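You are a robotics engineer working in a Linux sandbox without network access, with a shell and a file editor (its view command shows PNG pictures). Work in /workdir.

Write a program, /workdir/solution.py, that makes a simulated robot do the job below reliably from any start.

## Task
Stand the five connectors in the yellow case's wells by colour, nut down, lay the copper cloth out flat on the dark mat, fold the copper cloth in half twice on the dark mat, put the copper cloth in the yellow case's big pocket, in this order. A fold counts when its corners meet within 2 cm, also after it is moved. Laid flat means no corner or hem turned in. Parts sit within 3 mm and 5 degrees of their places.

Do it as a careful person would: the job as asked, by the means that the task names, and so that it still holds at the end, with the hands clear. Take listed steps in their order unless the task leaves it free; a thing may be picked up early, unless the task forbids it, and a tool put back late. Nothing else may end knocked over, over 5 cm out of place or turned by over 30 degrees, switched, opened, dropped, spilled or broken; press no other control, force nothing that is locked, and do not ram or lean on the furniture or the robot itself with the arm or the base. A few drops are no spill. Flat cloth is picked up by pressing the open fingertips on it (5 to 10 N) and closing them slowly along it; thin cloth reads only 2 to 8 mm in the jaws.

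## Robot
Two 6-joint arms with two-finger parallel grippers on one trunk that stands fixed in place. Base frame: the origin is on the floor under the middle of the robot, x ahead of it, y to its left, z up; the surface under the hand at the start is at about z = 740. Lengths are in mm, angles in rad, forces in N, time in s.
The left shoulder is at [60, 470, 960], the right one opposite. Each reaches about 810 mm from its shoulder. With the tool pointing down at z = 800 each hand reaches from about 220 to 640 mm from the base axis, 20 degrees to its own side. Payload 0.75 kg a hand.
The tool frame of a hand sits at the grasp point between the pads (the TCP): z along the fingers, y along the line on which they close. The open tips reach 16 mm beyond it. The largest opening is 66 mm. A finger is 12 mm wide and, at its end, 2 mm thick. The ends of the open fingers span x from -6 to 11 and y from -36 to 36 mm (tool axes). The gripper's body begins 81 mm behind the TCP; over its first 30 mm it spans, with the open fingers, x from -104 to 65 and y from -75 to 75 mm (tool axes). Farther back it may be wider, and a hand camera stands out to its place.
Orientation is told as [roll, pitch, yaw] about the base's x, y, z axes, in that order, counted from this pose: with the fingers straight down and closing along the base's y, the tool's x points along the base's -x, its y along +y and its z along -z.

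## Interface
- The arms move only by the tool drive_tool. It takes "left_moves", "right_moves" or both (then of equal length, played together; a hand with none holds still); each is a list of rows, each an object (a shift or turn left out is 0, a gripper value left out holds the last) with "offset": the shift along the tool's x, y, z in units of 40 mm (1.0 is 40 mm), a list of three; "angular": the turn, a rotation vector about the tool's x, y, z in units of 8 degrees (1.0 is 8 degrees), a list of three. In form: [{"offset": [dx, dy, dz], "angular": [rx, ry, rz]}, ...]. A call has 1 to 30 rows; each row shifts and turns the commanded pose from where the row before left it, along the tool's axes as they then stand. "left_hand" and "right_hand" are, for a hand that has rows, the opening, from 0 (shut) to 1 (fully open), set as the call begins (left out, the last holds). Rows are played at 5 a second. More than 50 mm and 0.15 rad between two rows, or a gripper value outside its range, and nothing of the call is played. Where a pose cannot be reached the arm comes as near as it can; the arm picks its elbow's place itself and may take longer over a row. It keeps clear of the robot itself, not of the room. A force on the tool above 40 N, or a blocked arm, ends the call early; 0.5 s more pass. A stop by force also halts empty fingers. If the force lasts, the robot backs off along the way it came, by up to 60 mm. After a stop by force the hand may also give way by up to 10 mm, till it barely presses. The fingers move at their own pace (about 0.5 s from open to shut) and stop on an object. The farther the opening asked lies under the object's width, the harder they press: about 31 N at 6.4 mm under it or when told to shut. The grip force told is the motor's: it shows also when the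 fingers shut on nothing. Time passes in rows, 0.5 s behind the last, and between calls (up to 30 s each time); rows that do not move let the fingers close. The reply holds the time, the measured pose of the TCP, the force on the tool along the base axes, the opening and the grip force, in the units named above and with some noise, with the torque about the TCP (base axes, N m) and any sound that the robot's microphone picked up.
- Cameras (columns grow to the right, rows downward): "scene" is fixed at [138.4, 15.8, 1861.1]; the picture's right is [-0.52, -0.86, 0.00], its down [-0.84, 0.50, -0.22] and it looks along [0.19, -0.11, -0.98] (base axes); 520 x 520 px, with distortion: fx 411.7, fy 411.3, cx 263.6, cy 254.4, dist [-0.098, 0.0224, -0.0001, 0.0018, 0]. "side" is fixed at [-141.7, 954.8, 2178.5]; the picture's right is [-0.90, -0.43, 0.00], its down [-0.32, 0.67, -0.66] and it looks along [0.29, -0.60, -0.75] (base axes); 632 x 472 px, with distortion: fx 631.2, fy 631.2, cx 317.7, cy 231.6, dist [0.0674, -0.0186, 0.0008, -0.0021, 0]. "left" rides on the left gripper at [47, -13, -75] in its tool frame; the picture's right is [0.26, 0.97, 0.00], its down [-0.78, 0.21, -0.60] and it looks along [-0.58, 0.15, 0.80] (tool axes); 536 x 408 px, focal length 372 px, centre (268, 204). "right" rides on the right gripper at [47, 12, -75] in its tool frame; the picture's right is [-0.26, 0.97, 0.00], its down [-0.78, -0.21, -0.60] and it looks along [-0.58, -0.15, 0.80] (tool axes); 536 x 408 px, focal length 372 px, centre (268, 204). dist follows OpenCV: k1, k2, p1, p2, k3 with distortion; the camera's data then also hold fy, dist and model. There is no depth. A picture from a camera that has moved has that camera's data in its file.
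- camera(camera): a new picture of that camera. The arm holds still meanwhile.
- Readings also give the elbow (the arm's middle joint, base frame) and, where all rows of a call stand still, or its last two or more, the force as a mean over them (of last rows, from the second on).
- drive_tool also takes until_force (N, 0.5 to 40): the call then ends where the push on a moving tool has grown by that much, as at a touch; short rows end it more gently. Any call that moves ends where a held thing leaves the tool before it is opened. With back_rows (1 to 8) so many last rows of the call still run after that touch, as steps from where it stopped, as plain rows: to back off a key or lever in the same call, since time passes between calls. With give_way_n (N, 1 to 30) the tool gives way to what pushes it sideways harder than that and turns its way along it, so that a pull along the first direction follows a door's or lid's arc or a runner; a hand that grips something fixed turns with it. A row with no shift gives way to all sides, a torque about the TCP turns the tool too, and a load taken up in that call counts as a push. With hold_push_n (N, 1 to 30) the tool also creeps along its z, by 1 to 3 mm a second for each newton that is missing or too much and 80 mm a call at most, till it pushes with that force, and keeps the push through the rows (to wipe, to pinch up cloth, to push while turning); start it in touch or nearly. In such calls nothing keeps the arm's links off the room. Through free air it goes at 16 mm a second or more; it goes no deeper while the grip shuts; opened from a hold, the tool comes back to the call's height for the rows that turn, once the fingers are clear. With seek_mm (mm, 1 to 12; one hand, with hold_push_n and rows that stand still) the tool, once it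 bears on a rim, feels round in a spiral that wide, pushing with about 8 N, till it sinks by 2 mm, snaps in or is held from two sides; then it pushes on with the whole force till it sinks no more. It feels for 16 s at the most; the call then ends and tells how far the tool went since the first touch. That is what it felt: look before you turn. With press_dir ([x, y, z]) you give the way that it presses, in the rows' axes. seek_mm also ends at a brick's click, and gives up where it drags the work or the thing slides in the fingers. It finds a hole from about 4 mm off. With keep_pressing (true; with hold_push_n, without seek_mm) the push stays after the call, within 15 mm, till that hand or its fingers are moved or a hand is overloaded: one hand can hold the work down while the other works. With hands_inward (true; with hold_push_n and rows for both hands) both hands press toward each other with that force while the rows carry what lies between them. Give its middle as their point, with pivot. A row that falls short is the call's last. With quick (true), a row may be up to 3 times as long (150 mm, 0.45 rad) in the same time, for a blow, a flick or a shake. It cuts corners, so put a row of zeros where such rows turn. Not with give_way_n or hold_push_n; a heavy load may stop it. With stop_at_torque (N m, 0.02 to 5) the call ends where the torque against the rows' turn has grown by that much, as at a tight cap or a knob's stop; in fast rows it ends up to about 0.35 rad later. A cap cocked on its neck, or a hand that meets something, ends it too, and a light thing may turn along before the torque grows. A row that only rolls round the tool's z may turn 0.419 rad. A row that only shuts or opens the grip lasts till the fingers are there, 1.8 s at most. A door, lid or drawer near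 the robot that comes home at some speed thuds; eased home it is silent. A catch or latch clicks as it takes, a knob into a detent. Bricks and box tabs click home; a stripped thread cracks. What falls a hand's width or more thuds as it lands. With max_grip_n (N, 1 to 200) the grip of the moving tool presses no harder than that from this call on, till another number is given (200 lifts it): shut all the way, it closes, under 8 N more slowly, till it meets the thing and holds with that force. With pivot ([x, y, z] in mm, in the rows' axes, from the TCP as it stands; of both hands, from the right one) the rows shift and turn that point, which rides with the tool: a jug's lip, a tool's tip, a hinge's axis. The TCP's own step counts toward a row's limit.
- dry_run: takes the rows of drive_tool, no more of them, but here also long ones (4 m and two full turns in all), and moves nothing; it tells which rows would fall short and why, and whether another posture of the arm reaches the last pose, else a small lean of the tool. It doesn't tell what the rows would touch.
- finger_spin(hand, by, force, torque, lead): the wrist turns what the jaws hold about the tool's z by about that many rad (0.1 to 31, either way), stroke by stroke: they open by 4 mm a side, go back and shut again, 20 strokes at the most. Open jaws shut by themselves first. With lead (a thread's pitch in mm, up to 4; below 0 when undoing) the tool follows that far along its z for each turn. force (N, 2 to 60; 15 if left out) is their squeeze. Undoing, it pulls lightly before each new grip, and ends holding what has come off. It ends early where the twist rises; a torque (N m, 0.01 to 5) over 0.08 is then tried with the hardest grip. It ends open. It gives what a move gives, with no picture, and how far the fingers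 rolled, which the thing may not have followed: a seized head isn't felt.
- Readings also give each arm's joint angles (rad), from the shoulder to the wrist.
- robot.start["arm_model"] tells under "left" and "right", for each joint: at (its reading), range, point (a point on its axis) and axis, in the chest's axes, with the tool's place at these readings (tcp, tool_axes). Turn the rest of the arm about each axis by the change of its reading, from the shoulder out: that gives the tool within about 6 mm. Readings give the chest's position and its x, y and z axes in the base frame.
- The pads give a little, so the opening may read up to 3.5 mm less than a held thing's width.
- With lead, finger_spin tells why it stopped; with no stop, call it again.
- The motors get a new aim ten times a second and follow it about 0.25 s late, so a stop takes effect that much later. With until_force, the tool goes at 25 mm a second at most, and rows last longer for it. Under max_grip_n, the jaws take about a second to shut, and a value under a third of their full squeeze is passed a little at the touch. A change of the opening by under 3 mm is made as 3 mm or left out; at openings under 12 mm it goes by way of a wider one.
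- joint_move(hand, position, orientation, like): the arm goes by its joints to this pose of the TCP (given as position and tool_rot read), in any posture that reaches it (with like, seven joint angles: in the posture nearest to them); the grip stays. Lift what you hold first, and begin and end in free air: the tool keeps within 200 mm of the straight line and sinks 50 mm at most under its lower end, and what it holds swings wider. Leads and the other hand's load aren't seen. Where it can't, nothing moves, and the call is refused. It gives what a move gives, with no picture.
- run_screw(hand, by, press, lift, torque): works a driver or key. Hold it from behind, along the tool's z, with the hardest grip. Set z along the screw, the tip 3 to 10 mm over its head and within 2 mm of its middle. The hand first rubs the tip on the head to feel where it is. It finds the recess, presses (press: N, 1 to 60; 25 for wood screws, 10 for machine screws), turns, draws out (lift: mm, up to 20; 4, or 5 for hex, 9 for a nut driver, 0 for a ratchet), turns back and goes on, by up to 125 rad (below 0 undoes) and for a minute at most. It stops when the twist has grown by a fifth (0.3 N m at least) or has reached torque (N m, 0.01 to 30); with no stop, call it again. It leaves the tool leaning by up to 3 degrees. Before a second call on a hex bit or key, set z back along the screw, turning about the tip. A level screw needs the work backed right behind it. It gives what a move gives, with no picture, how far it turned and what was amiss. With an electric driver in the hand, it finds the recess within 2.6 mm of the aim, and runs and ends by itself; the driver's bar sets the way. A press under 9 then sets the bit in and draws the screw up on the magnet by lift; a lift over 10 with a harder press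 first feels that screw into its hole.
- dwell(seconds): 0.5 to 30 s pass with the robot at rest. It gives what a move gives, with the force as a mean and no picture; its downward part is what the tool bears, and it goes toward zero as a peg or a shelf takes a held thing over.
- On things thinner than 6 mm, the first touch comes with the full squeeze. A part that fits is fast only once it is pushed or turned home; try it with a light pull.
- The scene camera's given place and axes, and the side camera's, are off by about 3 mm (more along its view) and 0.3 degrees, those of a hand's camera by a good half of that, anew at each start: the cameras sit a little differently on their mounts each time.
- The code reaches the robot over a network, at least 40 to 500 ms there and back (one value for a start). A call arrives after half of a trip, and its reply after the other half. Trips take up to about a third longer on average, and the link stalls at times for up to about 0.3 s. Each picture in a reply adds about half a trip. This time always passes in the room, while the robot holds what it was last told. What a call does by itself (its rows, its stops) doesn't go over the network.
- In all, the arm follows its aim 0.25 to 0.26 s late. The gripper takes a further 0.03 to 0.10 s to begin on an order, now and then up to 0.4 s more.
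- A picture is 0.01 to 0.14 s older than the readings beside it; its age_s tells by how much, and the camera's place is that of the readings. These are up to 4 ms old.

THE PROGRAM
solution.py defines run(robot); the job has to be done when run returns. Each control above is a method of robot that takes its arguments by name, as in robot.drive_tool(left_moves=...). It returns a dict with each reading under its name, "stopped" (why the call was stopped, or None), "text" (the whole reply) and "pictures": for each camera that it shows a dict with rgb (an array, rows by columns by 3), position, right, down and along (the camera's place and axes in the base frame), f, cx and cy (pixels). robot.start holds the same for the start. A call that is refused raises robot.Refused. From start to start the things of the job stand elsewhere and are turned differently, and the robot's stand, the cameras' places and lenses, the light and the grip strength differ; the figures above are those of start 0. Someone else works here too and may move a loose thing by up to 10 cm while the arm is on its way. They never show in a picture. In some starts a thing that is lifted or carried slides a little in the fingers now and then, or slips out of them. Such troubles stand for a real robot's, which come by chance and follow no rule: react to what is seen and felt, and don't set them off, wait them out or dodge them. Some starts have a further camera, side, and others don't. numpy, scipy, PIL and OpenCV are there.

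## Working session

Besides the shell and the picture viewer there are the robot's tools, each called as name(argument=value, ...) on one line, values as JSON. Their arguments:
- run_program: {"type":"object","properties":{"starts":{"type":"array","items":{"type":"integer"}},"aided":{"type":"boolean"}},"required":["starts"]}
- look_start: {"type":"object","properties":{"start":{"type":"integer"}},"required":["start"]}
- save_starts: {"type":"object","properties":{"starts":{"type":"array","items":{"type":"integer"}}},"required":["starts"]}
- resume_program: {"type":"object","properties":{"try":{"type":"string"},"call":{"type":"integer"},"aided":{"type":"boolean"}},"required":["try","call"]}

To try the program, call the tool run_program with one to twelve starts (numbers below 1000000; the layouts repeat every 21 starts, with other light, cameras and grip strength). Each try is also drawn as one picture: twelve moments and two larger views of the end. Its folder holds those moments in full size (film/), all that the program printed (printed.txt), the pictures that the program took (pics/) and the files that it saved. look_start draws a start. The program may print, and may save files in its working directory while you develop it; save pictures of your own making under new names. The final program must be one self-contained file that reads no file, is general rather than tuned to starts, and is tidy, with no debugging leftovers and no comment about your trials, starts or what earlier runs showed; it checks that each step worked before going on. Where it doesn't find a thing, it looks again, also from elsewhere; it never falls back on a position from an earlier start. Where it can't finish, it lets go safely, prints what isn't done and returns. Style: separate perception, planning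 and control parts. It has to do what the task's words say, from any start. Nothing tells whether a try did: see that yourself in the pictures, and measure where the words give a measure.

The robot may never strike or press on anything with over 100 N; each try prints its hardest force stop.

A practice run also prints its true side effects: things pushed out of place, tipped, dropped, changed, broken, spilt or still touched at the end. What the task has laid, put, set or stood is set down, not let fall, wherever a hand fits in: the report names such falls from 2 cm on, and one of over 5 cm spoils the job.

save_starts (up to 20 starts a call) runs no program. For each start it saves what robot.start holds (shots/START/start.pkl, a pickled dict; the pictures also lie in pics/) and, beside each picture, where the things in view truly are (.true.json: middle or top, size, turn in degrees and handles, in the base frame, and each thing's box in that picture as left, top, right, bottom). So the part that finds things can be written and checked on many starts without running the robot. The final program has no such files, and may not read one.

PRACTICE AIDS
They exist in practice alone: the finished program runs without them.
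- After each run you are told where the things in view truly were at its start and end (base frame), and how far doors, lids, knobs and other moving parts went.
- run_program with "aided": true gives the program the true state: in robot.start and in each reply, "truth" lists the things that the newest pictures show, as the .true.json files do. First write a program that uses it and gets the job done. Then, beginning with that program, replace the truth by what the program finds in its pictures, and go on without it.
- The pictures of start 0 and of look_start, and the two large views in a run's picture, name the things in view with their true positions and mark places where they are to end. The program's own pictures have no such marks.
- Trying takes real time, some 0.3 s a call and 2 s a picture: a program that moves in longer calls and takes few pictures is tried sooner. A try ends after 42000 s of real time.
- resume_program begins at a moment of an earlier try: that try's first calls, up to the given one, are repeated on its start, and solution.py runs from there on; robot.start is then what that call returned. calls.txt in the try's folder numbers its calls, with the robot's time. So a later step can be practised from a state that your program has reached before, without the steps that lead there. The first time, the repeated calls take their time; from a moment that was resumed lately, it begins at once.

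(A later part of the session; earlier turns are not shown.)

```bash
cd /workdir; cat src/80_cloth.py
```

```text
# ======================================================================================
# Control: the cloth
# ======================================================================================

SIDE = {"left": 1, "right": -1}
OTHER_HAND = {"left": "right", "right": "left"}
SLOW_GRIP, FIRM_GRIP = 7.8, 25.0
SLOW_JAW_STEP = 1.65
SAME_FACE, OTHER_FACE = 1, -1


class Pinch:
    """A way to pinch up an edge: the inner finger stands on cloth of that bulk, the outer one sweeps the mat.

    depth is how far the middle between the open fingers lies inside the edge.
    """

    def __init__(self, gap, depth, push, bulk=0.0, most_tilt=0.0):
        self.gap, self.depth, self.push, self.bulk, self.most_tilt = gap, depth, push, bulk, most_tilt

    def tilt(self, gap):
        """The tilt that keeps the outer finger down at that opening."""
        return min(np.arcsin(min(1.0, self.bulk / max(gap, 1.0))), self.most_tilt) + 1.5 * DEG

    def sweep(self, gap, outer, count):
        """Rows that keep the inner fingertip still while the fingers close. outer: the sign of the way outward."""
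        def about_inner(opening):
            return frame(np.eye(3), (0, -outer * opening / 2, TIP))

        frames = [np.eye(4)]
        for k in range(1, count + 1):
            opening = max(0.0, gap - 2 * SLOW_JAW_STEP * k)
            roll = twist(np.r_[outer * (self.tilt(opening) - self.tilt(gap)), 0, 0, 0, 0, 0])
            frames.append(about_inner(gap + 6) @ roll @ np.linalg.inv(about_inner(opening)))
        return steps_through(frames)


class Underhand(Pinch):
    """A pinch in which the outer finger lies still under the cloth and the inner one comes down on it."""

    def sweep(self, gap, outer, count):
        return super().sweep(gap, -outer, count)


# Pinches that are tried one after another till one holds.
ONE_LAYER = [Pinch(38, 12, 5), Pinch(46, 16, 5), Pinch(56, 21, 6)]
FOUR_LAYERS = [Pinch(42, 4, 6, 6.5, 0.33), Pinch(60, 18, 7, 6.5, 0.33)]
# Ridge pinches: opening, push.
RIDGES = [(42, 7), (46, 8.5)]
CREASE_RIDGES = [(44, 8.5), (46, 10)]


def in_reach(poses):
    if any(p is None for p in poses.values()):
        raise Setback("the cloth is out of reach")
    return poses


class Hold:
    """How a hand holds a tip: its yaw and lean at the pinch, the way to its outer finger, where on
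    the flat cloth the fingertips are, counted from the tip, and which face is to come up."""

    SLIP = 3.5

    def __init__(self, p, gap, tip):
        self.yaw, self.lean, self.face = p[3], p[4:], SAME_FACE
        self.outer = left_of(way(p[3])) * np.sign(left_of(way(p[3])) @ tip.outward)
        self.skew = wrap(heading(self.outer) - heading(tip.outward))
        offset = moved(frame_of(p), TIP * UP)[:2] - (gap / 2 - self.SLIP) * self.outer - tip.xy
        self.depth, self.aside = -offset @ tip.outward, offset @ left_of(tip.outward)

    def place(self, tip):
        """Where the fingertips are when the held tip lies there."""
        return tip.xy - self.depth * tip.outward + self.face * self.aside * left_of(tip.outward)

    def turn(self, outward):
        """The turn of the hand after which the held tip lies that way."""
        return wrap(heading(self.face * turned(outward, self.face * self.skew)) - heading(self.outer))


class Handling:
    """Takes, carries and lays the cloth."""

    # The fingers let go low and tilted outward: a tip that was bent upright would stay raised.
    LAY_TILT, LAY_HEIGHT = 0.6, 17.0
    CREEP = 1.0

    def __init__(self, job):
        self.job, self.rig, self.arms, self.held = job, job.rig, job.rig.arms, job.held

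    def shape(self):
        return self.job.first_seen(Shape.seen_in, "cloth", [hand for hand in HANDS if hand not in self.held])

    def floor(self, hand, xy=None):
        """The height at which this hand meets what lies under the cloth."""
        z = MAT_Z if xy is None else support_z(xy, self.job.mat, self.job.case)
        return z + self.job.touch[HANDS.index(hand)]

    def holds(self, hand):
        return 0.9 < self.rig.gap(hand) < 20

    def tips(self, hand):
        return moved(self.rig.tool(hand), TIP * UP)

    def move(self, stations, **options):
        """Leads the hands through stations (hand: pose)."""
        stopped = self.rig.glide({hand: [station[hand] for station in stations] for hand in stations[0]}, **options)
        if stopped and stopped != OUT_OF_REACH:
            raise Setback(stopped)

    def carry(self, stations, **options):
        self.move(stations, **options)
        if not all(self.holds(hand) for hand in stations[0]):
            raise Setback("the cloth has left the fingers")

    def hover(self, poses):
        """Brings the open hands to these poses from above, with an idle hand out of the way."""
        self.job.park(*(hand for hand in HANDS if hand not in poses and hand not in self.held))
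        over = {hand: self.arms[hand].reaching(p[:2], 870, p[3], p[4:]) for hand, p in poses.items()}
        near = all(norm(self.rig.pose(hand)[:2] - p[:2]) < 75 for hand, p in poses.items())
        self.move([over] * (not near) + [poses], pace=25 if near else 45, gaps=dict.fromkeys(poses, FULL_GAP), rest=1)

    def look_along(self, sights, run):
        """Close-ups of places (hand: tip) along their outward ways, if the hands turn so, from run mm short of them."""
        poses = {}
        for hand, sight in sights.items():
            bearing = self.arms[hand].bearing(sight.xy)
            yaw = bearing + np.clip(wrap(heading(sight.outward) - bearing), -2.1, 2.1)
            over_case = (np.abs(unplaced(self.job.case, sight.xy)) < CASE_HALF).all()
            poses[hand] = self.arms[hand].reaching(sight.xy - run * way(yaw), 853 if over_case else 815, yaw)
        self.move([poses], pace=45, rest=1, gaps=dict.fromkeys(poses, FULL_GAP))
        return {hand: self.rig.look(hand) for hand in sights}

    def pinch_poses(self, spots, pinch):
        return in_reach({hand: pinch_pose(self.arms[hand], tip.flat(), self.floor(hand, tip.xy) + pinch.bulk / 2,
                                          pinch.depth, pinch.tilt(pinch.gap)) for hand, tip in spots.items()})

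    def locate(self, spots, poses):
        """Looks at each tip from two places over its pinch."""
        views = {hand: [] for hand in spots}
        for inward in (50, 0):
            shifts = {hand: inward * tip.outward + 14 * way(poses[hand][3]) for hand, tip in spots.items()}
            self.hover({hand: backed(poses[hand], 50) - np.r_[shift, 0, 0, 0, 0] for hand, shift in shifts.items()})
            for hand in spots:
                views[hand].append(self.rig.look(hand))
        found = {hand: tip_in_space(*views[hand], tip, self.floor(hand, tip.xy), 32) for hand, tip in spots.items()}
        if None in found.values():
            raise Setback("a corner is not where it was")
        return found

    def take(self, spots, pinches=ONE_LAYER, aimed=True):
        """Pinches a tip with each hand; if aimed, where the hand's camera shows it."""
        spots, waiting = dict(spots), list(spots)
        for pinch in pinches:
            if aimed:
                seeking = {hand: spots[hand] for hand in waiting}
                spots.update(self.locate(seeking, self.pinch_poses(seeking, pinch)))
            poses = self.pinch_poses({hand: spots[hand] for hand in waiting}, pinch)
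            self.hover({hand: backed(p, 42) for hand, p in poses.items()})
            self.rig.descend(poses, [30, 20], backed)
            for hand in waiting if aimed else []:
                seen = tip_near(self.rig.look(hand), spots[hand], self.floor(hand, spots[hand].xy), 10) or spots[hand]
                poses[hand][:2] += seen.xy - spots[hand].xy
                spots[hand] = seen
            self.touch_down(poses, pinch.gap, pinch.push)
            self.held.update({hand: Hold(self.rig.pose(hand), pinch.gap, spots[hand].flat()) for hand in waiting})
            self.shut(waiting, pinch.push, pinch)
            waiting = self.empty_handed(waiting)
            if not waiting:
                return spots
        raise Setback("the fingers get no hold on the cloth")

    def ridge_poses(self, spots, lean=0.0):
        return in_reach({hand: ridge_pose(self.arms[hand], spot, self.floor(hand, spot.xy), lean)
                         for hand, spot in spots.items()})

    def take_ridges(self, spots, lean=0.0, ridges=RIDGES):
        """Pinches a ridge of the upper layer with each hand, with as much cloth from either side."""
        waiting = list(spots)
        for gap, push in ridges:
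            poses = self.ridge_poses({hand: spots[hand] for hand in waiting}, lean)
            self.rig.descend(poses, [30, 20], backed)
            self.touch_down(poses, gap, push)
            self.held.update({hand: Hold(self.rig.pose(hand), gap, spots[hand]) for hand in waiting})
            self.shut(waiting, push)
            waiting = self.empty_handed(waiting)
            if not waiting:
                return
        raise Setback("the fingers get no hold on the cloth")

    def empty_handed(self, hands):
        """Opens and lifts those of the hands that have shut on nothing. Gives them."""
        empty = [hand for hand in hands if not self.holds(hand)]
        if empty:
            self.rig.still(empty, 1, gaps=dict.fromkeys(empty, 20))
            self.move([self.lift_off(empty, 40)])
        return empty

    def touch_down(self, poses, gap, push):
        """Presses the open fingertips down at these poses. Under the load they creep away from the shoulder."""
        rig = self.rig
        poses = {hand: p - np.r_[self.CREEP * way(self.arms[hand].bearing(p)), 0, 0, 0, 0] for hand, p in poses.items()}
        for height in (12, 10, 9):
            rig.descend(poses, [height], gaps=dict.fromkeys(poses, gap))
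            if all(norm(rig.pose(hand)[:2] - p[:2]) < 2.5 for hand, p in poses.items()):
                break
        rig.descend(poses, [3, -2])
        for _ in range(3):
            rig.still(poses, 4, hold_push_n=push)
            heights = {hand: rig.pose(hand)[2] - p[2] for hand, p in poses.items()}
            if max(heights.values()) < 6:
                break
        for hand, height in heights.items():
            self.job.touch[HANDS.index(hand)] += 0.3 * np.clip(height, -3, 3)

    def shut(self, hands, push, pinch=None):
        """Closes slowly; with the hands at rest, or moving as a pinch at an edge calls for."""
        count = int(max(self.rig.gap(hand) for hand in hands) / 2 / SLOW_JAW_STEP) + 4
        rows = dict.fromkeys(hands, [np.zeros(6)] * count)
        for hand in hands if pinch else []:
            outer = np.sign(self.rig.tool(hand)[:2, 1] @ self.held[hand].outer)
            rows[hand] = pinch.sweep(self.rig.gap(hand), outer, count)
        shut = dict.fromkeys(hands, 0)
        self.rig.drive(rows, gaps=shut, hold_push_n=push, max_grip_n=SLOW_GRIP)
        self.rig.still(hands, 2, gaps=shut, hold_push_n=push, max_grip_n=FIRM_GRIP)

    def station(self, places, height, turns, leans=None):
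        """Poses with the fingertips that high over the mat, each hand turned from its yaw at the pinch."""
        poses = {}
        for hand, xy in places.items():
            arm = self.arms[hand]
            yaw = np.clip(self.held[hand].yaw + turns[hand], arm.bearing(xy) - 2.3, arm.bearing(xy) + 2.3)
            poses[hand] = arm.reaching(xy, self.floor(hand) + height, yaw, leans[hand] if leans else (0.0, 0.0))
        return poses

    def over(self, targets, height, tilt=0.0, shift=(0.0, 0.0)):
        """Poses that have the held tips over their targets."""
        return self.station({hand: self.held[hand].place(tip) + shift for hand, tip in targets.items()}, height,
                            {hand: self.held[hand].turn(tip.outward) for hand, tip in targets.items()},
                            {hand: -tilt * tip.outward for hand, tip in targets.items()})

    def lift_off(self, hands, height=30):
        return {hand: raised(self.rig.pose(hand), height) for hand in hands}

    def release(self, poses, gap=22):
        """Comes down to the poses, opens and draws the fingers back, so that nothing is taken along."""
        self.rig.descend(poses, [12, 5, 0])
        self.rig.still(poses, 1, gaps=dict.fromkeys(poses, gap))
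        away = {hand: withdrawn(p, 40) for hand, p in poses.items()}
        self.move([away, {hand: raised(p, 30) for hand, p in away.items()}], pace=12)
        for hand in poses:
            del self.held[hand]

    def let_go(self):
        """Lowers whatever the hands still hold to the mat, and opens them."""
        holding = [hand for hand in self.held if self.holds(hand)]
        places = {hand: self.tips(hand)[:2] for hand in holding}
        if any(self.tips(hand)[2] > MAT_Z + 40 for hand in holding):
            middle = np.mean(list(places.values()), 0)
            shift = np.clip((420, self.job.mat[1] / 2) - middle, -400, 400)
            turns = dict.fromkeys(holding, 0.0)
            places = {hand: xy + shift for hand, xy in places.items()}
            height = max(self.tips(hand)[2] for hand in holding) - MAT_Z
            self.rig.glide({hand: [self.station({hand: xy}, z, turns)[hand] for z in (max(height, 130), 30)]
                            for hand, xy in places.items()}, pace=20)
        self.rig.still(HANDS, 2, gaps=dict.fromkeys(HANDS, 40))
        self.held.clear()


class Spreading(Handling):
    """Lays the cloth out flat."""

    EDGE_HEIGHT = 40.0
    # The hands draw the cloth this far toward the robot as they lay it.
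    DRAWN_ALONG = 8.0
    # A roll is this long only if its tail is a corner.
    FULL_ROLL = 365.0

    def fetch(self, shape):
        """Takes the cloth by its upper layer, wherever it is, and lays it down anew on the left of the mat."""
        spot = shape.core()
        on_mat = support_z(spot, self.job.mat, self.job.case) <= MAT_Z
        hand = "left" if on_mat and norm(spot - self.arms["left"].shoulder[:2]) < 710 else "right"
        spots = {hand: Tip(spot, spot - self.arms[hand].shoulder[:2])}
        self.hover({hand: backed(self.ridge_poses(spots)[hand], 60)})
        self.take_ridges(spots)
        if hand == "left":
            self.draw_out(spot, self.roll_line())
            self.put_down("left")
        else:
            heap = np.array([380.0, 30.0])
            self.carry([self.lift_off([hand]), self.station({hand: spot}, 340, {hand: 0.0}),
                        self.station({hand: heap + (0, 60)}, 340, {hand: 0.0})], pace=25)
            self.release(self.station({hand: heap}, 45, {hand: 0.0}), 40)

    def roll_line(self):
        return max(340, self.job.mat[0] - 108)

    def put_down(self, hand):
        self.release({hand: raised(self.rig.pose(hand), MAT_Z + self.LAY_HEIGHT - self.tips(hand)[2])})

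    def open_out(self, shape):
        """From a heap by way of a roll and a triangle, which show the corners one after the other."""
        tip, x = best_tip(self.arms["left"], shape), self.roll_line()
< truncated lines 307-357 >
...["left"]}, self.LAY_HEIGHT, self.LAY_TILT))
        return ends["right"]

    def lay_again(self, shape):
        corners = shape.corners()
        self.lay_by(best_edge(self.arms, zip(corners, corners[1:] + corners[:1]), shape), shape)

    def lay_by_near_edge(self, shape):
        self.lay_by(share_out(self.arms, sorted(shape.corners(), key=lambda tip: tip.xy[0])[:2])[1], shape)

    def turn_over(self, shape):
        """Lays the cloth by its far corners, which brings up what was turned under."""
        self.lay_by(share_out(self.arms, sorted(shape.corners(), key=lambda tip: tip.xy[0])[2:])[1], shape)

    def lay_by(self, corners, shape):
        self.lay_by_edge(OTHER_FACE if turns_over(self.take(corners), shape) else SAME_FACE)

    def lay_by_edge(self, face):
        """Hangs the cloth from two neighbouring corners and lays it toward the robot, its far hem dragging."""
        for hold in self.held.values():
            hold.face = face
        middle = cloth_place(self.job.mat) + (self.DRAWN_ALONG, 0)
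        diagonals = {hand: np.array([-1, SIDE[hand]]) for hand in HANDS}
        targets = {hand: Tip(middle + diagonal * CLOTH_SIDE / 2, diagonal) for hand, diagonal in diagonals.items()}

        def over(run, height, tilt=0.0):
            """Tips that are turned over are bent down, and upright fingers bend them back."""
            return self.over(targets, height, tilt if face == SAME_FACE else 0.2 * tilt, (run, 0))

        start, first = self.lift_off(HANDS), over(200, 300)
        half_way = {hand: (start[hand] + first[hand]) / 2 for hand in HANDS}
        self.carry([start, half_way, first, over(300, 345)], pace=25, rest=2)
        self.carry([over(run, height) for run, height in ((240, 270), (150, 215), (40, 215), (10, 345))], pace=28)
        farthest = min(362, self.job.mat[0] + MAT_HALF - targets["left"].xy[0] - 18)
        self.carry([over(farthest, 340)], pace=25, rest=4)
        height = self.EDGE_HEIGHT
        steps = (farthest - 35, 285), (235, 262), (130, 190), (45, 55 + height, 0.2), (14, 17 + height, 0.45)
        self.carry([over(*step) for step in steps], pace=20)
        self.release(over(0, height, self.LAY_TILT))

    def look_at_corners(self, shape):
        """Finds the open cloth's corners, anticlockwise from the near right; their flaw is how blunt they look.

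        Seen from over the cloth, a corner that is only raised looks whole.
        """
        self.corners = near_right, far_right, far_left, near_left = frame_tips(shape.frame())
        for tips in ({"left": far_left, "right": far_right}, {"left": near_left, "right": near_right}):
            for hand, view in self.look_along(tips, 75).items():
                tips[hand].flaw = bluntness(view, tips[hand], MAT_Z + 2)
        self.job.report("corners cut off by " + ", ".join(f"{tip.flaw:.1f}" for tip in self.corners) + " mm")
        return self.corners

    def smooth(self, shape):
        """One hand holds the cloth down, while the other one flattens what is turned in or up on its side."""
        for hand, other in OTHER_HAND.items():
            dents = [dent for dent in turned_in(self.corners, NEAT_CORNERS)
                     if SIDE[hand] * (dent.xy[1] - shape.middle[1]) > 0]
            if dents:
                self.pin_down(other, shape.middle + (0, 100 * SIDE[other]))
            for dent in dents:
                self.brush(hand, dent)

    def pin_down(self, hand, xy):
        """Presses the cloth to the mat there with one hand, while the other one makes room."""
        other = OTHER_HAND[hand]
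        pin = self.arms[hand].reaching(xy, self.floor(hand), self.arms[hand].bearing(xy))
        aside = (xy[0] - 60, xy[1] + 260 * SIDE[other])
        waiting = self.arms[other].reaching(aside, self.floor(other) + 70, self.arms[other].bearing(aside))
        lifted = {hand: self.lift_off([hand], 45 * (self.tips(hand)[2] < 850))[hand] for hand in HANDS}
        self.move([lifted, {hand: raised(pin, 50), other: waiting}], pace=40, gaps={hand: 8, other: 0})
        self.rig.descend({hand: pin}, [25, 10, 0])
        self.rig.still([hand], 4, hold_push_n=8, keep_pressing=True)

    def brush(self, hand, dent):
        """Passes outward just above the cloth, which turns a flap back, and presses the flap down."""
        arm = self.arms[hand]
        yaw = arm.bearing(dent.xy) + wrap(heading(dent.outward) - arm.bearing(dent.xy), np.pi / 2)

        def over(run, height):
            return {hand: arm.reaching(dent.xy + run * dent.outward, self.floor(hand) + height, yaw)}

        runs = np.linspace(-dent.flaw - 24, dent.flaw - 3, 4)
        self.move([over(runs[0] - 14, 45)], pace=35)
        self.rig.descend(over(runs[0] - 7, 0), [25, 12])
        for run in runs:
            self.rig.settle(over(run, 4))
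        self.rig.settle(over(runs[-1], -1))
        self.rig.still([hand], 4, hold_push_n=3)
        self.move([self.lift_off([hand], 45)], pace=25)


class Folding(Handling):
    """Folds the flat cloth twice and puts it into the pocket.

    For a fold the hands lift the cloth by the line of the crease, so that its halves hang
    side by side, and lay them down together.
    """

    # The ways down: how far the hands are short of their landing, their height, the share of their tilt.
    # The doubled cloth hangs splayed, and its leading half must be dragged back before it bears.
    FIRST_DRAPE = [(202, 164, 0.0), (182, 140, 0.0), (130, 112, 0.0), (65, 70, 0.3), (15, 30, 0.8), (0, 12, 1.0)]
    SECOND_DRAPE = [(250, 170, 0.0), (205, 152, 0.0), (160, 134, 0.0), (110, 102, 0.0), (60, 66, 0.3), (15, 30, 0.8),
                    (0, 12, 1.0)]
    # On a bared hem the fingers stand with their outer edges; later they lean on to make room for the far hand.
    ON_EDGE = 0.42
    LEANING_BACK = np.array([0.74, 0.0])
    PEEL = 23.0
    FOLD_TILT, FOLD_RUN = 0.62, 6.5

    def find_hems(self, hems, lean=0.0, pinch=None):
        """The hems as the hands' cameras show them from over their pinches."""
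        poses = self.pinch_poses(hems, pinch) if pinch else self.ridge_poses(hems, lean)
        self.hover({hand: backed(p, 42) for hand, p in poses.items()})
        found = {hand: hem_near(self.rig.look(hand), hem, self.floor(hand)) for hand, hem in hems.items()}
        if None in found.values():
            raise Setback("a hem is not where it was")
        return found

    def peel(self, hem):
        """Slides the upper layer back from the open hem, for a pinch takes one layer only."""
        start, finish = (self.ridge_poses({"left": hem.inside(depth)}, self.ON_EDGE) for depth in (9, 9 + self.PEEL))
        self.rig.descend(start, [30, 20], backed)
        self.touch_down(start, 42, 5)
        self.rig.slide("left", start["left"], finish["left"], 5)
        self.move([self.lift_off(["left"], 30)], pace=30)

    def take_lower_layer(self, hem):
        """The left hand takes the lower layer at the open hem, on which the upper one then rides, and leans back."""
        def station(xy, height):
            return self.station({"left": xy}, height, {"left": 0.0}, {"left": self.held["left"].lean})

        self.peel(self.find_hems({"left": hem}, self.ON_EDGE)["left"])
        for _ in range(3):
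            hem = self.find_hems({"left": hem}, self.ON_EDGE)["left"]
            self.take_ridges({"left": hem.inside(5.5)}, self.ON_EDGE)
            xy = self.tips("left")[:2]
            self.held["left"].lean = self.LEANING_BACK
            self.carry([station(xy, 24)], pace=12)
            self.rig.settle(station(xy, 27))
            if not lies_at(self.rig.look("left"), hem, self.floor("left")):
                return
            self.release(station(xy - 12 * hem.outward, 8), 42)
        raise Setback("the fingers get no hold on the lower layer")

    def drape(self, ends, trailing, steps, tilts, aside=0.0):
        """Lifts the cloth and lays it so that it trails behind the hands, which come in from aside."""
        turns = dict.fromkeys(ends, 0.0)

        def station(places, height, share):
            leans = {hand: self.held[hand].lean + share * np.array(tilts[hand]) for hand in ends}
            return self.station(places, height, turns, leans)

        def over(run, height, share):
            shift = run * trailing + aside * np.clip((run - 130) / 100, 0, 1) * left_of(trailing)
            return station({hand: xy + shift for hand, xy in ends.items()}, height, share)

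        hanging, *sinking, landed = (over(*step) for step in steps)
        lifted = station({hand: self.tips(hand)[:2] for hand in ends}, 178, 0.0)
        self.carry([self.lift_off(ends, 25), lifted, hanging], pace=16, rest=3)
        self.carry(sinking, pace=16)
        self.release(landed)

    def halve(self, shape):
        """The first fold: its crease comes to lie across the mat, away from the robot."""
        right, _, left, _ = side_middles(shape.frame())
        hems = self.find_hems({"left": left, "right": right})
        self.take_ridges({hand: hem.inside(10) for hand, hem in hems.items()})
        half = norm(self.tips("left") - self.tips("right")) / 2 + 1
        ends = {hand: strip_place(self.job.mat) + (0, SIDE[hand] * half) for hand in HANDS}
        self.drape(ends, way(np.pi), self.FIRST_DRAPE, dict.fromkeys(HANDS, (-0.3, 0)))

    def quarter(self, shape):
        """The second fold: its crease comes to lie toward the case."""
        _, far, _, near = side_middles(shape.frame())
        self.take_lower_layer(near)
        far = self.find_hems({"right": far})["right"]
        self.take_ridges({"right": far.inside(13)}, ridges=CREASE_RIDGES)
        span = norm(self.tips("left") - self.tips("right")) + 1
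        end = packet_place(self.job.case)
        for hold in self.held.values():
            hold.lean = hold.lean + (0, 0.3)
        ends, tilts = {"left": end, "right": end + (span, 0)}, {"left": (-0.3, 0), "right": (0, 0)}
        self.drape(ends, way(np.pi / 2), self.SECOND_DRAPE, tilts, end[0] - 320)

    def take_fold(self, fold, run, tilt):
        """Slides the outer finger under the fold and brings the inner one down on it, which pleats no layer."""
        pinch = Underhand(36, 0, 3)

        def under(depth):
            z = self.floor("right", fold.xy) + pinch.gap / 2 * np.sin(tilt)
            middle = depth + pinch.gap / 2 * np.cos(tilt)
            return in_reach({"right": pinch_pose(self.arms["right"], fold, z, middle, tilt)})

        start, finish = under(-11), under(run)
        self.rig.descend(start, [32, 20], gaps={"right": pinch.gap})
        self.touch_down(start, pinch.gap, pinch.push)
        self.rig.slide("right", start["right"], finish["right"], pinch.push)
        self.held["right"] = Hold(self.rig.pose("right"), pinch.gap, fold)
        self.shut(["right"], pinch.push, pinch)
        return not self.empty_handed(["right"])

    def take_packet(self, shape, forward):
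        """Takes the packet by the middle of its last fold, where no layer can be missed.

        Gives a function for the poses in which that fold faces forward.
        """
        def station(xy, height, tilt=0.45):
            return self.station({"right": xy}, height, {"right": self.held["right"].turn(forward)},
                                {"right": -tilt * forward})

        fold = side_middles(shape.frame())[0]
        for run in (self.FOLD_RUN, self.FOLD_RUN + 10):
            fold = self.find_hems({"right": fold}, pinch=FOUR_LAYERS[0])["right"]
            if self.take_fold(fold, run, self.FOLD_TILT):
                return station
        self.take(self.find_hems({"right": fold}, pinch=FOUR_LAYERS[0]), FOUR_LAYERS, aimed=False)
        return station

    def look_at_stack(self, shape):
        """Gives how far apart the packet's free corners lie."""
        corner = frame_tips(shape.frame())[3]
        z = support_z(shape.middle, self.job.mat, self.job.case)
        hand = "left" if z == MAT_Z else "right"
        view = self.look_along({hand: Tip(corner.xy, -corner.outward)}, 45)[hand]
        self.stack = Stack(view, corner, z)
        self.job.report(f"corners {self.stack.spread:.1f} mm apart, the top one off by {-self.stack.offset.round()}")
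        return self.stack.spread

    def look_at_strip(self, shape):
        """Gives how far apart the corners lie after the first fold."""
        near_right, _, _, near_left = frame_tips(shape.frame())
        corners = {"left": near_left, "right": near_right}
        views = self.look_along({hand: Tip(tip.xy, -tip.outward) for hand, tip in corners.items()}, 45)
        left, right = (Stack(views[hand], corners[hand], MAT_Z).spread for hand in HANDS)
        self.job.report(f"corners {left:.1f} and {right:.1f} mm apart")
        return max(left, right)

    def draw_top(self, shape):
        """Draws the packet's top corner, and the upper half with it, over the corners that show under it."""
        arm, stack = self.arms["left"], self.stack
        xy = stack.top - 32 * frame_tips(shape.frame())[3].outward
        start = arm.reaching(xy, self.floor("left") + 6, arm.bearing(xy))
        self.hover({"left": raised(start, 45)})
        self.rig.descend({"left": start}, [30, 20], gaps={"left": 8})
        self.touch_down({"left": start}, 8, 3)
        start[:2] = self.rig.pose("left")[:2]
        self.rig.slide("left", start, start + np.r_[top_shift(stack), 0, 0, 0, 0], 3)
        self.move([self.lift_off(["left"], 12), self.lift_off(["left"], 45)], pace=15)

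    def square_up(self, shape):
        """Tows the packet over the mat with its fold raised, so that its layers pull straight."""
        self.job.park("left")
        entry = pocket_entry(self.job.case)
        station = self.take_packet(shape, entry.outward)
        start = self.tips("right")[:2]
        end = start + np.clip((entry.inside(88).xy - start) * (0.3, 1), -150, 40)
        path = [station(start + share * (end - start), height) for share, height in ((0.3, 68), (0.65, 72))]
        self.carry([self.lift_off(["right"], 25), *path, station(end - 14 * entry.outward, 32)], pace=12)
        self.release(station(end, 14), 30)

    def stow(self, shape):
        """Tows the packet into the pocket."""
        self.job.find_landmarks()
        entry = pocket_entry(self.job.case)
        inward = entry.outward
        station = self.take_packet(shape, inward)
        start = self.tips("right")[:2]

        def beyond_wall(run, height, tilt=0.45):
            return station(entry.xy + run * inward + 10 * np.clip(1 - run / 150, 0, 1) * left_of(inward), height, tilt)

        way_left = (entry.xy - start) @ inward
        run_up = [station(start + 0.4 * (entry.xy - start), 45)] * int(way_left > 60)
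        steps = (-20, 72), (40, 70), (100, 55)
        over_wall = [beyond_wall(run, height) for run, height in steps if run > 15 - way_left]
        self.carry([self.lift_off(["right"], 25), *run_up, *over_wall, beyond_wall(172, 28, 0.3)], pace=12)
        self.release(beyond_wall(182, 16, 0.3), 30)
```

```bash
cd /workdir; cat src/90_packing.py; cat src/60_survey.py; cat src/50_control.py
```

```text
# ======================================================================================
# The order of the steps
# ======================================================================================

class Packing:
    """Looks at the cloth and takes the step that its state calls for, till it lies folded in the pocket."""

    MOST_STEPS = 400
    # After this many seconds the cloth is not spread anew, but packed as it has come out.
    PATIENCE = 10000.0
    # How much too long the sides may be: after the first fold, just after the second, and once it is squared up.
    STRIP_SLACK, ROUGH_SLACK, PACKET_SLACK = 13.0, 22.0, 9.5
    # How far apart the corners may look after the first fold, and after the second: at first and in the end.
    STRIP_SPREAD, PACKET_SPREADS = 15.0, (13.0, 16.5)
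    # Between these spreads the top corner is worth drawing over the others.
    DRAWN_FROM, DRAWN_UP_TO = 12.0, 38.0

    def __init__(self, job):
        self.job, self.spreading, self.folding = job, Spreading(job), Folding(job)
        self.history, self.faults = [], set()

    def last(self, *steps):
        return bool(self.history) and self.history[-1] in steps

    def repeats(self, step):
        """How many times running that step has just been taken."""
        return len(list(itertools.takewhile(lambda taken: taken == step, reversed(self.history))))

    def late(self):
        return self.job.clock() > self.PATIENCE

    def accepts(self, good, fault):
        """Whether to go on from a result: if it is good, or if it is too late for another."""
        self.faults.discard(fault)
        if not good and self.late():
            self.faults.add(fault)
        return good or self.late()

    def meets(self, spread):
        """Whether the packet's corners look close enough; with a margin while there is time for another try."""
        return spread < np.interp(self.job.clock() / self.PATIENCE, (0.4, 0.9), self.PACKET_SPREADS)

    def in_pocket(self, shape):
        return self.last(self.folding.stow) and beyond_pocket(shape, self.job.case) < 6

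    def packed(self, shape):
        return self.in_pocket(shape) and self.accepts(self.meets(self.folding.look_at_stack(shape)),
                                                      "the corners of the second fold do not meet")

    def step_for_packet(self, shape):
        folding, half = self.folding, CLOTH_SIDE / 2
        if self.last(folding.quarter):
            return folding.square_up if measures(shape, half, half, self.ROUGH_SLACK) or self.late() else None
        if self.last(folding.stow):
            return None if self.in_pocket(shape) else folding.stow
        spread = folding.look_at_stack(shape)
        if self.last(folding.square_up) and self.DRAWN_FROM < spread < self.DRAWN_UP_TO:
            if norm(top_shift(folding.stack)) > 5:
                return folding.draw_top
        good = self.meets(spread) and measures(shape, half, half, self.PACKET_SLACK)
        return folding.stow if self.accepts(good, "the corners of the second fold do not meet") else None

    def step_for_strip(self, shape):
        good = self.folding.look_at_strip(shape) < self.STRIP_SPREAD
        return self.folding.quarter if self.accepts(good, "the corners of the first fold do not meet") else None

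    def step_for_square(self, shape):
        spreading = self.spreading
        corners = spreading.look_at_corners(shape)
        if turned_in(corners, NEAT_CORNERS) and not self.last(spreading.smooth):
            return spreading.smooth
        bent = turned_in(corners, FLAT_CORNERS)
        if self.accepts(not bent, "a corner of the cloth was turned in"):
            return self.folding.halve
        face_up = spreading.turn_over in self.history[-2:] and all(dent.outward[0] < 0 for dent in bent)
        return spreading.lay_by_near_edge if face_up else spreading.turn_over

    def step_onward(self, shape):
        """The step that goes on from cloth of that shape; None if it has to be spread anew."""
        folding, half = self.folding, CLOTH_SIDE / 2
        if self.last(folding.quarter, folding.square_up, folding.draw_top, folding.stow):
            if measures(shape, half, half, 40):
                return self.step_for_packet(shape)
        if self.last(folding.halve, folding.quarter) and measures(shape, half, CLOTH_SIDE, self.STRIP_SLACK):
            return self.step_for_strip(shape)
        if is_square(shape) and lies_ready(shape, self.job.mat):
            return self.step_for_square(shape)
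        return None

    def step_anew(self, shape):
        """The step that spreads cloth of that shape anew."""
        spreading, folding = self.spreading, self.folding
        if shape.share > 0.68:
            return spreading.lay_again
        folded = self.last(folding.halve, folding.quarter, folding.square_up, folding.draw_top, folding.stow)
        stuck = folded or self.repeats(spreading.open_out) > 1 or not best_tip(self.job.rig.arms["left"], shape)
        return spreading.fetch if stuck else spreading.open_out

    def run(self):
        """Gives what is amiss with the cloth in the end."""
        for _ in range(self.MOST_STEPS):
            shape = self.spreading.shape()
            try:
                if self.packed(shape):
                    return sorted(self.faults)
                step = self.step_onward(shape)
                if step is None or self.repeats(step) > 2:
                    if self.late():
                        break
                    step = self.step_anew(shape)
                self.job.report(f"{step.__name__}: the cloth covers {shape.share:.0%} of its size")
                self.history.append(step)
                step(shape)
            except Setback as trouble:
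                self.job.report(trouble)
                self.spreading.let_go()
        return ["the cloth does not lie folded twice in the pocket"]


def do_job(job):
    """Gives what is not done."""
    job.survey()
    undone = [f"the {name} connector is not in its well" for name in Seating(job).run()]
    job.find_landmarks()
    return undone + Packing(job).run()


def run(robot):
    job = Job(robot)
    try:
        undone = do_job(job)
    except Setback as trouble:
        undone = [f"the job was broken off: {trouble}"]
        job.rig.still(HANDS, 2, gaps=dict.fromkeys(HANDS, FULL_GAP))
    job.park(*HANDS)
    job.report("not done: " + "; ".join(undone) if undone else "done")


# ======================================================================================
# The job
# ======================================================================================

PARK = {"left": pose((170, 690), 1020, 0.6), "right": pose((170, -690), 1020, -0.6)}
OUTLOOK = {"left": pose((260, 220), 1120, -0.4), "right": pose((260, -300), 1120, 0.2)}

# Places from which the hands look at the landmarks: offset, height, yaw, lean (degrees).
SURVEY_VIEWS = {
    "right": [("case", (-170, 0), 1030, 0, (0, 0)), ("case", (-120, 0), 880, 0, (0, 0)),
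              ("case", (-100, 60), 900, -55, (0, 0)), ("case", (-60, -20), 960, 10, (-22, 0)),
              ("case", (-110, -70), 900, 65, (0, 0)), ("mat", (-130, -200), 1000, 45, (0, 0)),
              ("mat", (-110, -60), 900, 130, (10, 15)), ("mat", (-60, -70), 940, 55, (12, 16)),
              ("mat", (60, -120), 890, -40, (20, 15))],
    "left": [("mat", (-160, 140), 1030, -40, (0, 0)), ("mat", (-100, 200), 900, 0, (0, 0)),
             ("mat", (60, 170), 870, 5, (22, -12)), ("mat", (-60, 50), 950, -80, (10, -20)),
             ("mat", (-120, -30), 890, -90, (12, -30)), ("mat", (-110, 130), 890, -140, (0, 0)),
             ("mat", (-130, 150), 880, 100, (0, 0))],
}


class Job:
    """What all steps share: the robot, where the mat and the case are, and how the hands hold the cloth."""

    def __init__(self, robot):
        self.rig = Rig(robot)
        self.mat = self.case = None
        self.touch = np.array([2.0, 2.0])
        self.held = {}

    def clock(self):
        return self.rig.readings["clock"]

    def report(self, text):
        print(f"{self.clock():5.0f} s: {text}")

    def park(self, *hands):
        """Takes the hands up and out of the fixed cameras' way."""
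        rig = self.rig
        paths = {}
        for hand in hands:
            now = rig.pose(hand)
            if norm(now[:3] - PARK[hand][:3]) > 40:
                clear = now if now[2] > 900 else rig.arms[hand].reaching(now[:2], 890, now[3], now[4:])
                paths[hand] = [clear, PARK[hand]]
        if paths and rig.glide(paths, pace=45):
            for hand in [*paths] * 2:
                rig.glide({hand: [PARK[hand]]}, pace=30)

    def overviews(self, free=HANDS):
        """Pictures of the bench from one place after another, with the free hands out of the way."""
        self.park(*free)
        for camera in self.rig.fixed_cameras:
            yield self.rig.look(camera)
        for hand in free:
            self.rig.glide({hand: [OUTLOOK[hand]]}, pace=45, rest=1)
            view = self.rig.look(hand)
            self.park(hand)
            yield view

    def first_seen(self, find, what, free=HANDS):
        for view in self.overviews(free):
            found = find(view)
            if found is not None:
                return found
        raise Setback(f"the {what} is not to be seen")

    def find_landmarks(self):
        """Finds the mat and the case again, in case they have been moved."""
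        scene = next(self.overviews())
        for name, place in (("mat", find_mat(scene)), ("case", find_case(scene))):
            if place is not None and norm(place[:2] - getattr(self, name)[:2]) > 4:
                setattr(self, name, place)

    def learn_tone(self, camera, view):
        """Takes a camera's colour cast from its first good view of the mat."""
        tone = None if camera in self.rig.tones else view.tone_on(self.mat)
        if tone:
            self.rig.tones[camera] = tone
            view.set_tone(tone)

    def survey(self):
        """Finds the mat and the case, and measures each arm's errors against them."""
        rig = self.rig
        self.mat = self.first_seen(find_mat, "mat")
        scene = rig.look("scene")
        self.learn_tone("scene", scene)
        self.case = self.first_seen(find_case, "case")
        survey = Survey(rig.arms, self.mat, self.case)
        survey.add("scene", scene, 0.9 * DEG)
        for hand in HANDS:
            doubt = 9 * DEG
            for landmark, offset, z, yaw, lean in SURVEY_VIEWS[hand]:
                goal = pose(getattr(survey, landmark)[:2] + offset, z, yaw * DEG, np.array(lean) * DEG)
                if rig.arms[hand].joints_for(goal) is None:
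                    continue
                rig.glide({hand: [goal]}, pace=45, rest=1)
                view = rig.look(hand)
                self.learn_tone(hand, view)
                if survey.add(hand, view, doubt):
                    survey.solve()
                    doubt = 2.7 * DEG
            self.park(hand)
        self.mat, self.case, rig.scene_twist = survey.mat, survey.case, survey.scene_twist


# ======================================================================================
# Control: the robot's calls, in true poses
# ======================================================================================

OUT_OF_REACH = "out of reach"


class Rig:
    """Moves the hands and takes pictures, with the arms' errors taken out."""

    MAX_ROWS = 30

    def __init__(self, robot):
        self.robot = robot
        self.readings = {key: value for key, value in robot.start.items() if key != "pictures"}
        chest = np.array(self.readings["chest position"])
        self.arms = {hand: Arm(self.readings["arm_model"][hand], chest) for hand in HANDS}
        self.aims = {hand: self.read_frame(hand) for hand in HANDS}
        self.fixed_cameras = [camera for camera in ("scene", "side") if camera in robot.start.get("pictures", {})]
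        self.tones = {}
        self.scene_twist = np.zeros(6)

    def call(self, control, **arguments):
        try:
            reply = getattr(self.robot, control)(**arguments)
        except self.robot.Refused as refusal:
            raise Setback(f"a call was refused: {refusal}") from refusal
        self.readings.update({key: value for key, value in reply.items() if key != "pictures"})
        return reply

    def joints(self, hand):
        return np.array(self.readings[hand + "_joint angles"])[Arm.JOINTS]

    def read_frame(self, hand):
        rotation = Rotation.from_euler("xyz", self.readings[hand + "_tool_rot"]).as_matrix()
        return frame(rotation @ FINGERS_DOWN, self.readings[hand + "_position"])

    def tool(self, hand):
        return self.arms[hand].correction(self.joints(hand)) @ self.read_frame(hand)

    def pose(self, hand):
        tool = self.tool(hand)
        return pose_of(tool, self.arms[hand].bearing(tool[:3, 3]) - self.joints(hand)[5] * self.arms[hand].roll_sign)

    def lag(self, hand):
        """The twist from where the hand was told to be to where it is."""
        return twist_of(np.linalg.inv(self.aims[hand]) @ self.read_frame(hand))

    def gap(self, hand):
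        return self.readings[hand + "_finger_gap"]

    def look(self, camera):
        view = View(self.call("camera", camera=camera)["pictures"][camera], self.tones.get(camera))
        if camera in HANDS:
            view.joints, view.tool, view.gap = self.joints(camera), self.tool(camera), self.gap(camera)
            view.frame = self.arms[camera].true_camera(view.joints, view.read_frame)
        elif camera == "scene":
            view.frame = view.read_frame @ twist(self.scene_twist)
        return view

    def rows(self, hand, poses, start, longest=1.0):
        """Rows that lead from the read frame start through the true poses."""
        arm, q, rows = self.arms[hand], self.joints(hand), []
        for p in poses:
            solved = arm.joints_for(p, 0.0)
            q = q if solved is None else solved
            goal = np.linalg.inv(arm.correction(q)) @ frame_of(p)
            step = np.linalg.inv(start) @ goal
            shift, rotvec = step[:3, 3], rotvec_of(step[:3, :3])
            shift = shift * min(1.0, longest * 49 / max(norm(shift), 1e-9))
            rotvec = rotvec * min(1.0, longest * 0.148 / max(norm(rotvec), 1e-9))
            rows.append(np.r_[rotvec, shift])
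            start = start @ twist(rows[-1])
        return rows

    @staticmethod
    def moves(rows):
        return {hand + "_moves": [{"offset": (s[3:] / 40).tolist(), "angular": (s[:3] / (8 * DEG)).tolist()}
                                  for s in steps] for hand, steps in rows.items()}

    def drive(self, rows, gaps=None, **options):
        """Plays rows (hand: list of twists in the tool's axes). Gives why it stopped, or None."""
        count = len(next(iter(rows.values())))
        for first in range(0, count, self.MAX_ROWS):
            part = {hand: steps[first:first + self.MAX_ROWS] for hand, steps in rows.items()}
            arguments = self.moves(part)
            if first == 0:
                arguments.update({hand + "_hand": float(gap / FULL_GAP) for hand, gap in (gaps or {}).items()})
            reply = self.call("drive_tool", **arguments, **options)
            stopped = reply["stopped"] or (OUT_OF_REACH if OUT_OF_REACH in reply["text"] else None)
            for hand, steps in part.items():
                for step in steps:
                    self.aims[hand] = self.aims[hand] @ twist(step)
                if stopped or norm(self.lag(hand)[3:]) > 45:
                    self.aims[hand] = self.read_frame(hand)
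                elif "hold_push_n" in options:
                    self.aims[hand] = self.aims[hand] @ frame(np.eye(3), self.lag(hand)[5] * UP)
            if stopped:
                return stopped
        return None

    def glide(self, paths, pace=35.0, gaps=None, rest=0, heed=0.2, **options):
        """Leads the hands through their poses (hand: list of poses), pace mm a row.

        heed: the share of the joints' present lag that the way makes up for.
        """
        paths = {hand: [self.pose(hand), *path] for hand, path in paths.items()}
        legs = {hand: list(zip(path, path[1:])) for hand, path in paths.items()}
        poses = {hand: [] for hand in paths}
        for leg in zip(*legs.values()):
            count = max(max(norm(b[:3] - a[:3]) / pace, norm(b[3:] - a[3:]) / min(0.125, pace / 150))
                        for a, b in leg)
            count = max(1, int(np.ceil(count - 0.2)))
            for hand, (a, b) in zip(paths, leg):
                poses[hand] += [a + (b - a) * (k + 1) / count for k in range(count)]
        for hand in paths:
            self.aims[hand] = self.aims[hand] @ twist(heed * self.lag(hand))
        rows = {hand: self.rows(hand, poses[hand], self.aims[hand]) + [np.zeros(6)] * rest
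                for hand in paths}
        return self.drive(rows, gaps, **options)

    def settle(self, goals, **options):
        """A short step to the goals (hand: pose) that makes up for the joints' present lag."""
        stopped = self.glide({hand: [goal] for hand, goal in goals.items()}, pace=5, heed=0.75, **options)
        if stopped and stopped != OUT_OF_REACH:
            raise Setback("the way is blocked")

    def descend(self, goals, heights, offset=raised, **options):
        """Comes down on the goals step by step. The joints keep turning one way, so their lag is steady."""
        for height in heights:
            self.settle({hand: offset(goal, height) for hand, goal in goals.items()}, **options)

    def slide(self, hand, start, finish, push):
        """Moves the pressing hand from one pose to the other, and makes up for what friction holds back."""
        for _ in range(3):
            frames = [frame_of(p) for p in np.linspace(start, finish, int(norm(finish[:2] - start[:2]) / 10) + 2)]
            self.drive({hand: steps_through(frames)}, hold_push_n=push)
            start = np.r_[self.pose(hand)[:2], finish[2:]]
            if norm(finish[:2] - start[:2]) < 3:
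                break

    def still(self, hands, count, gaps=None, **options):
        return self.drive({hand: [np.zeros(6)] * count for hand in hands}, gaps, **options)
```

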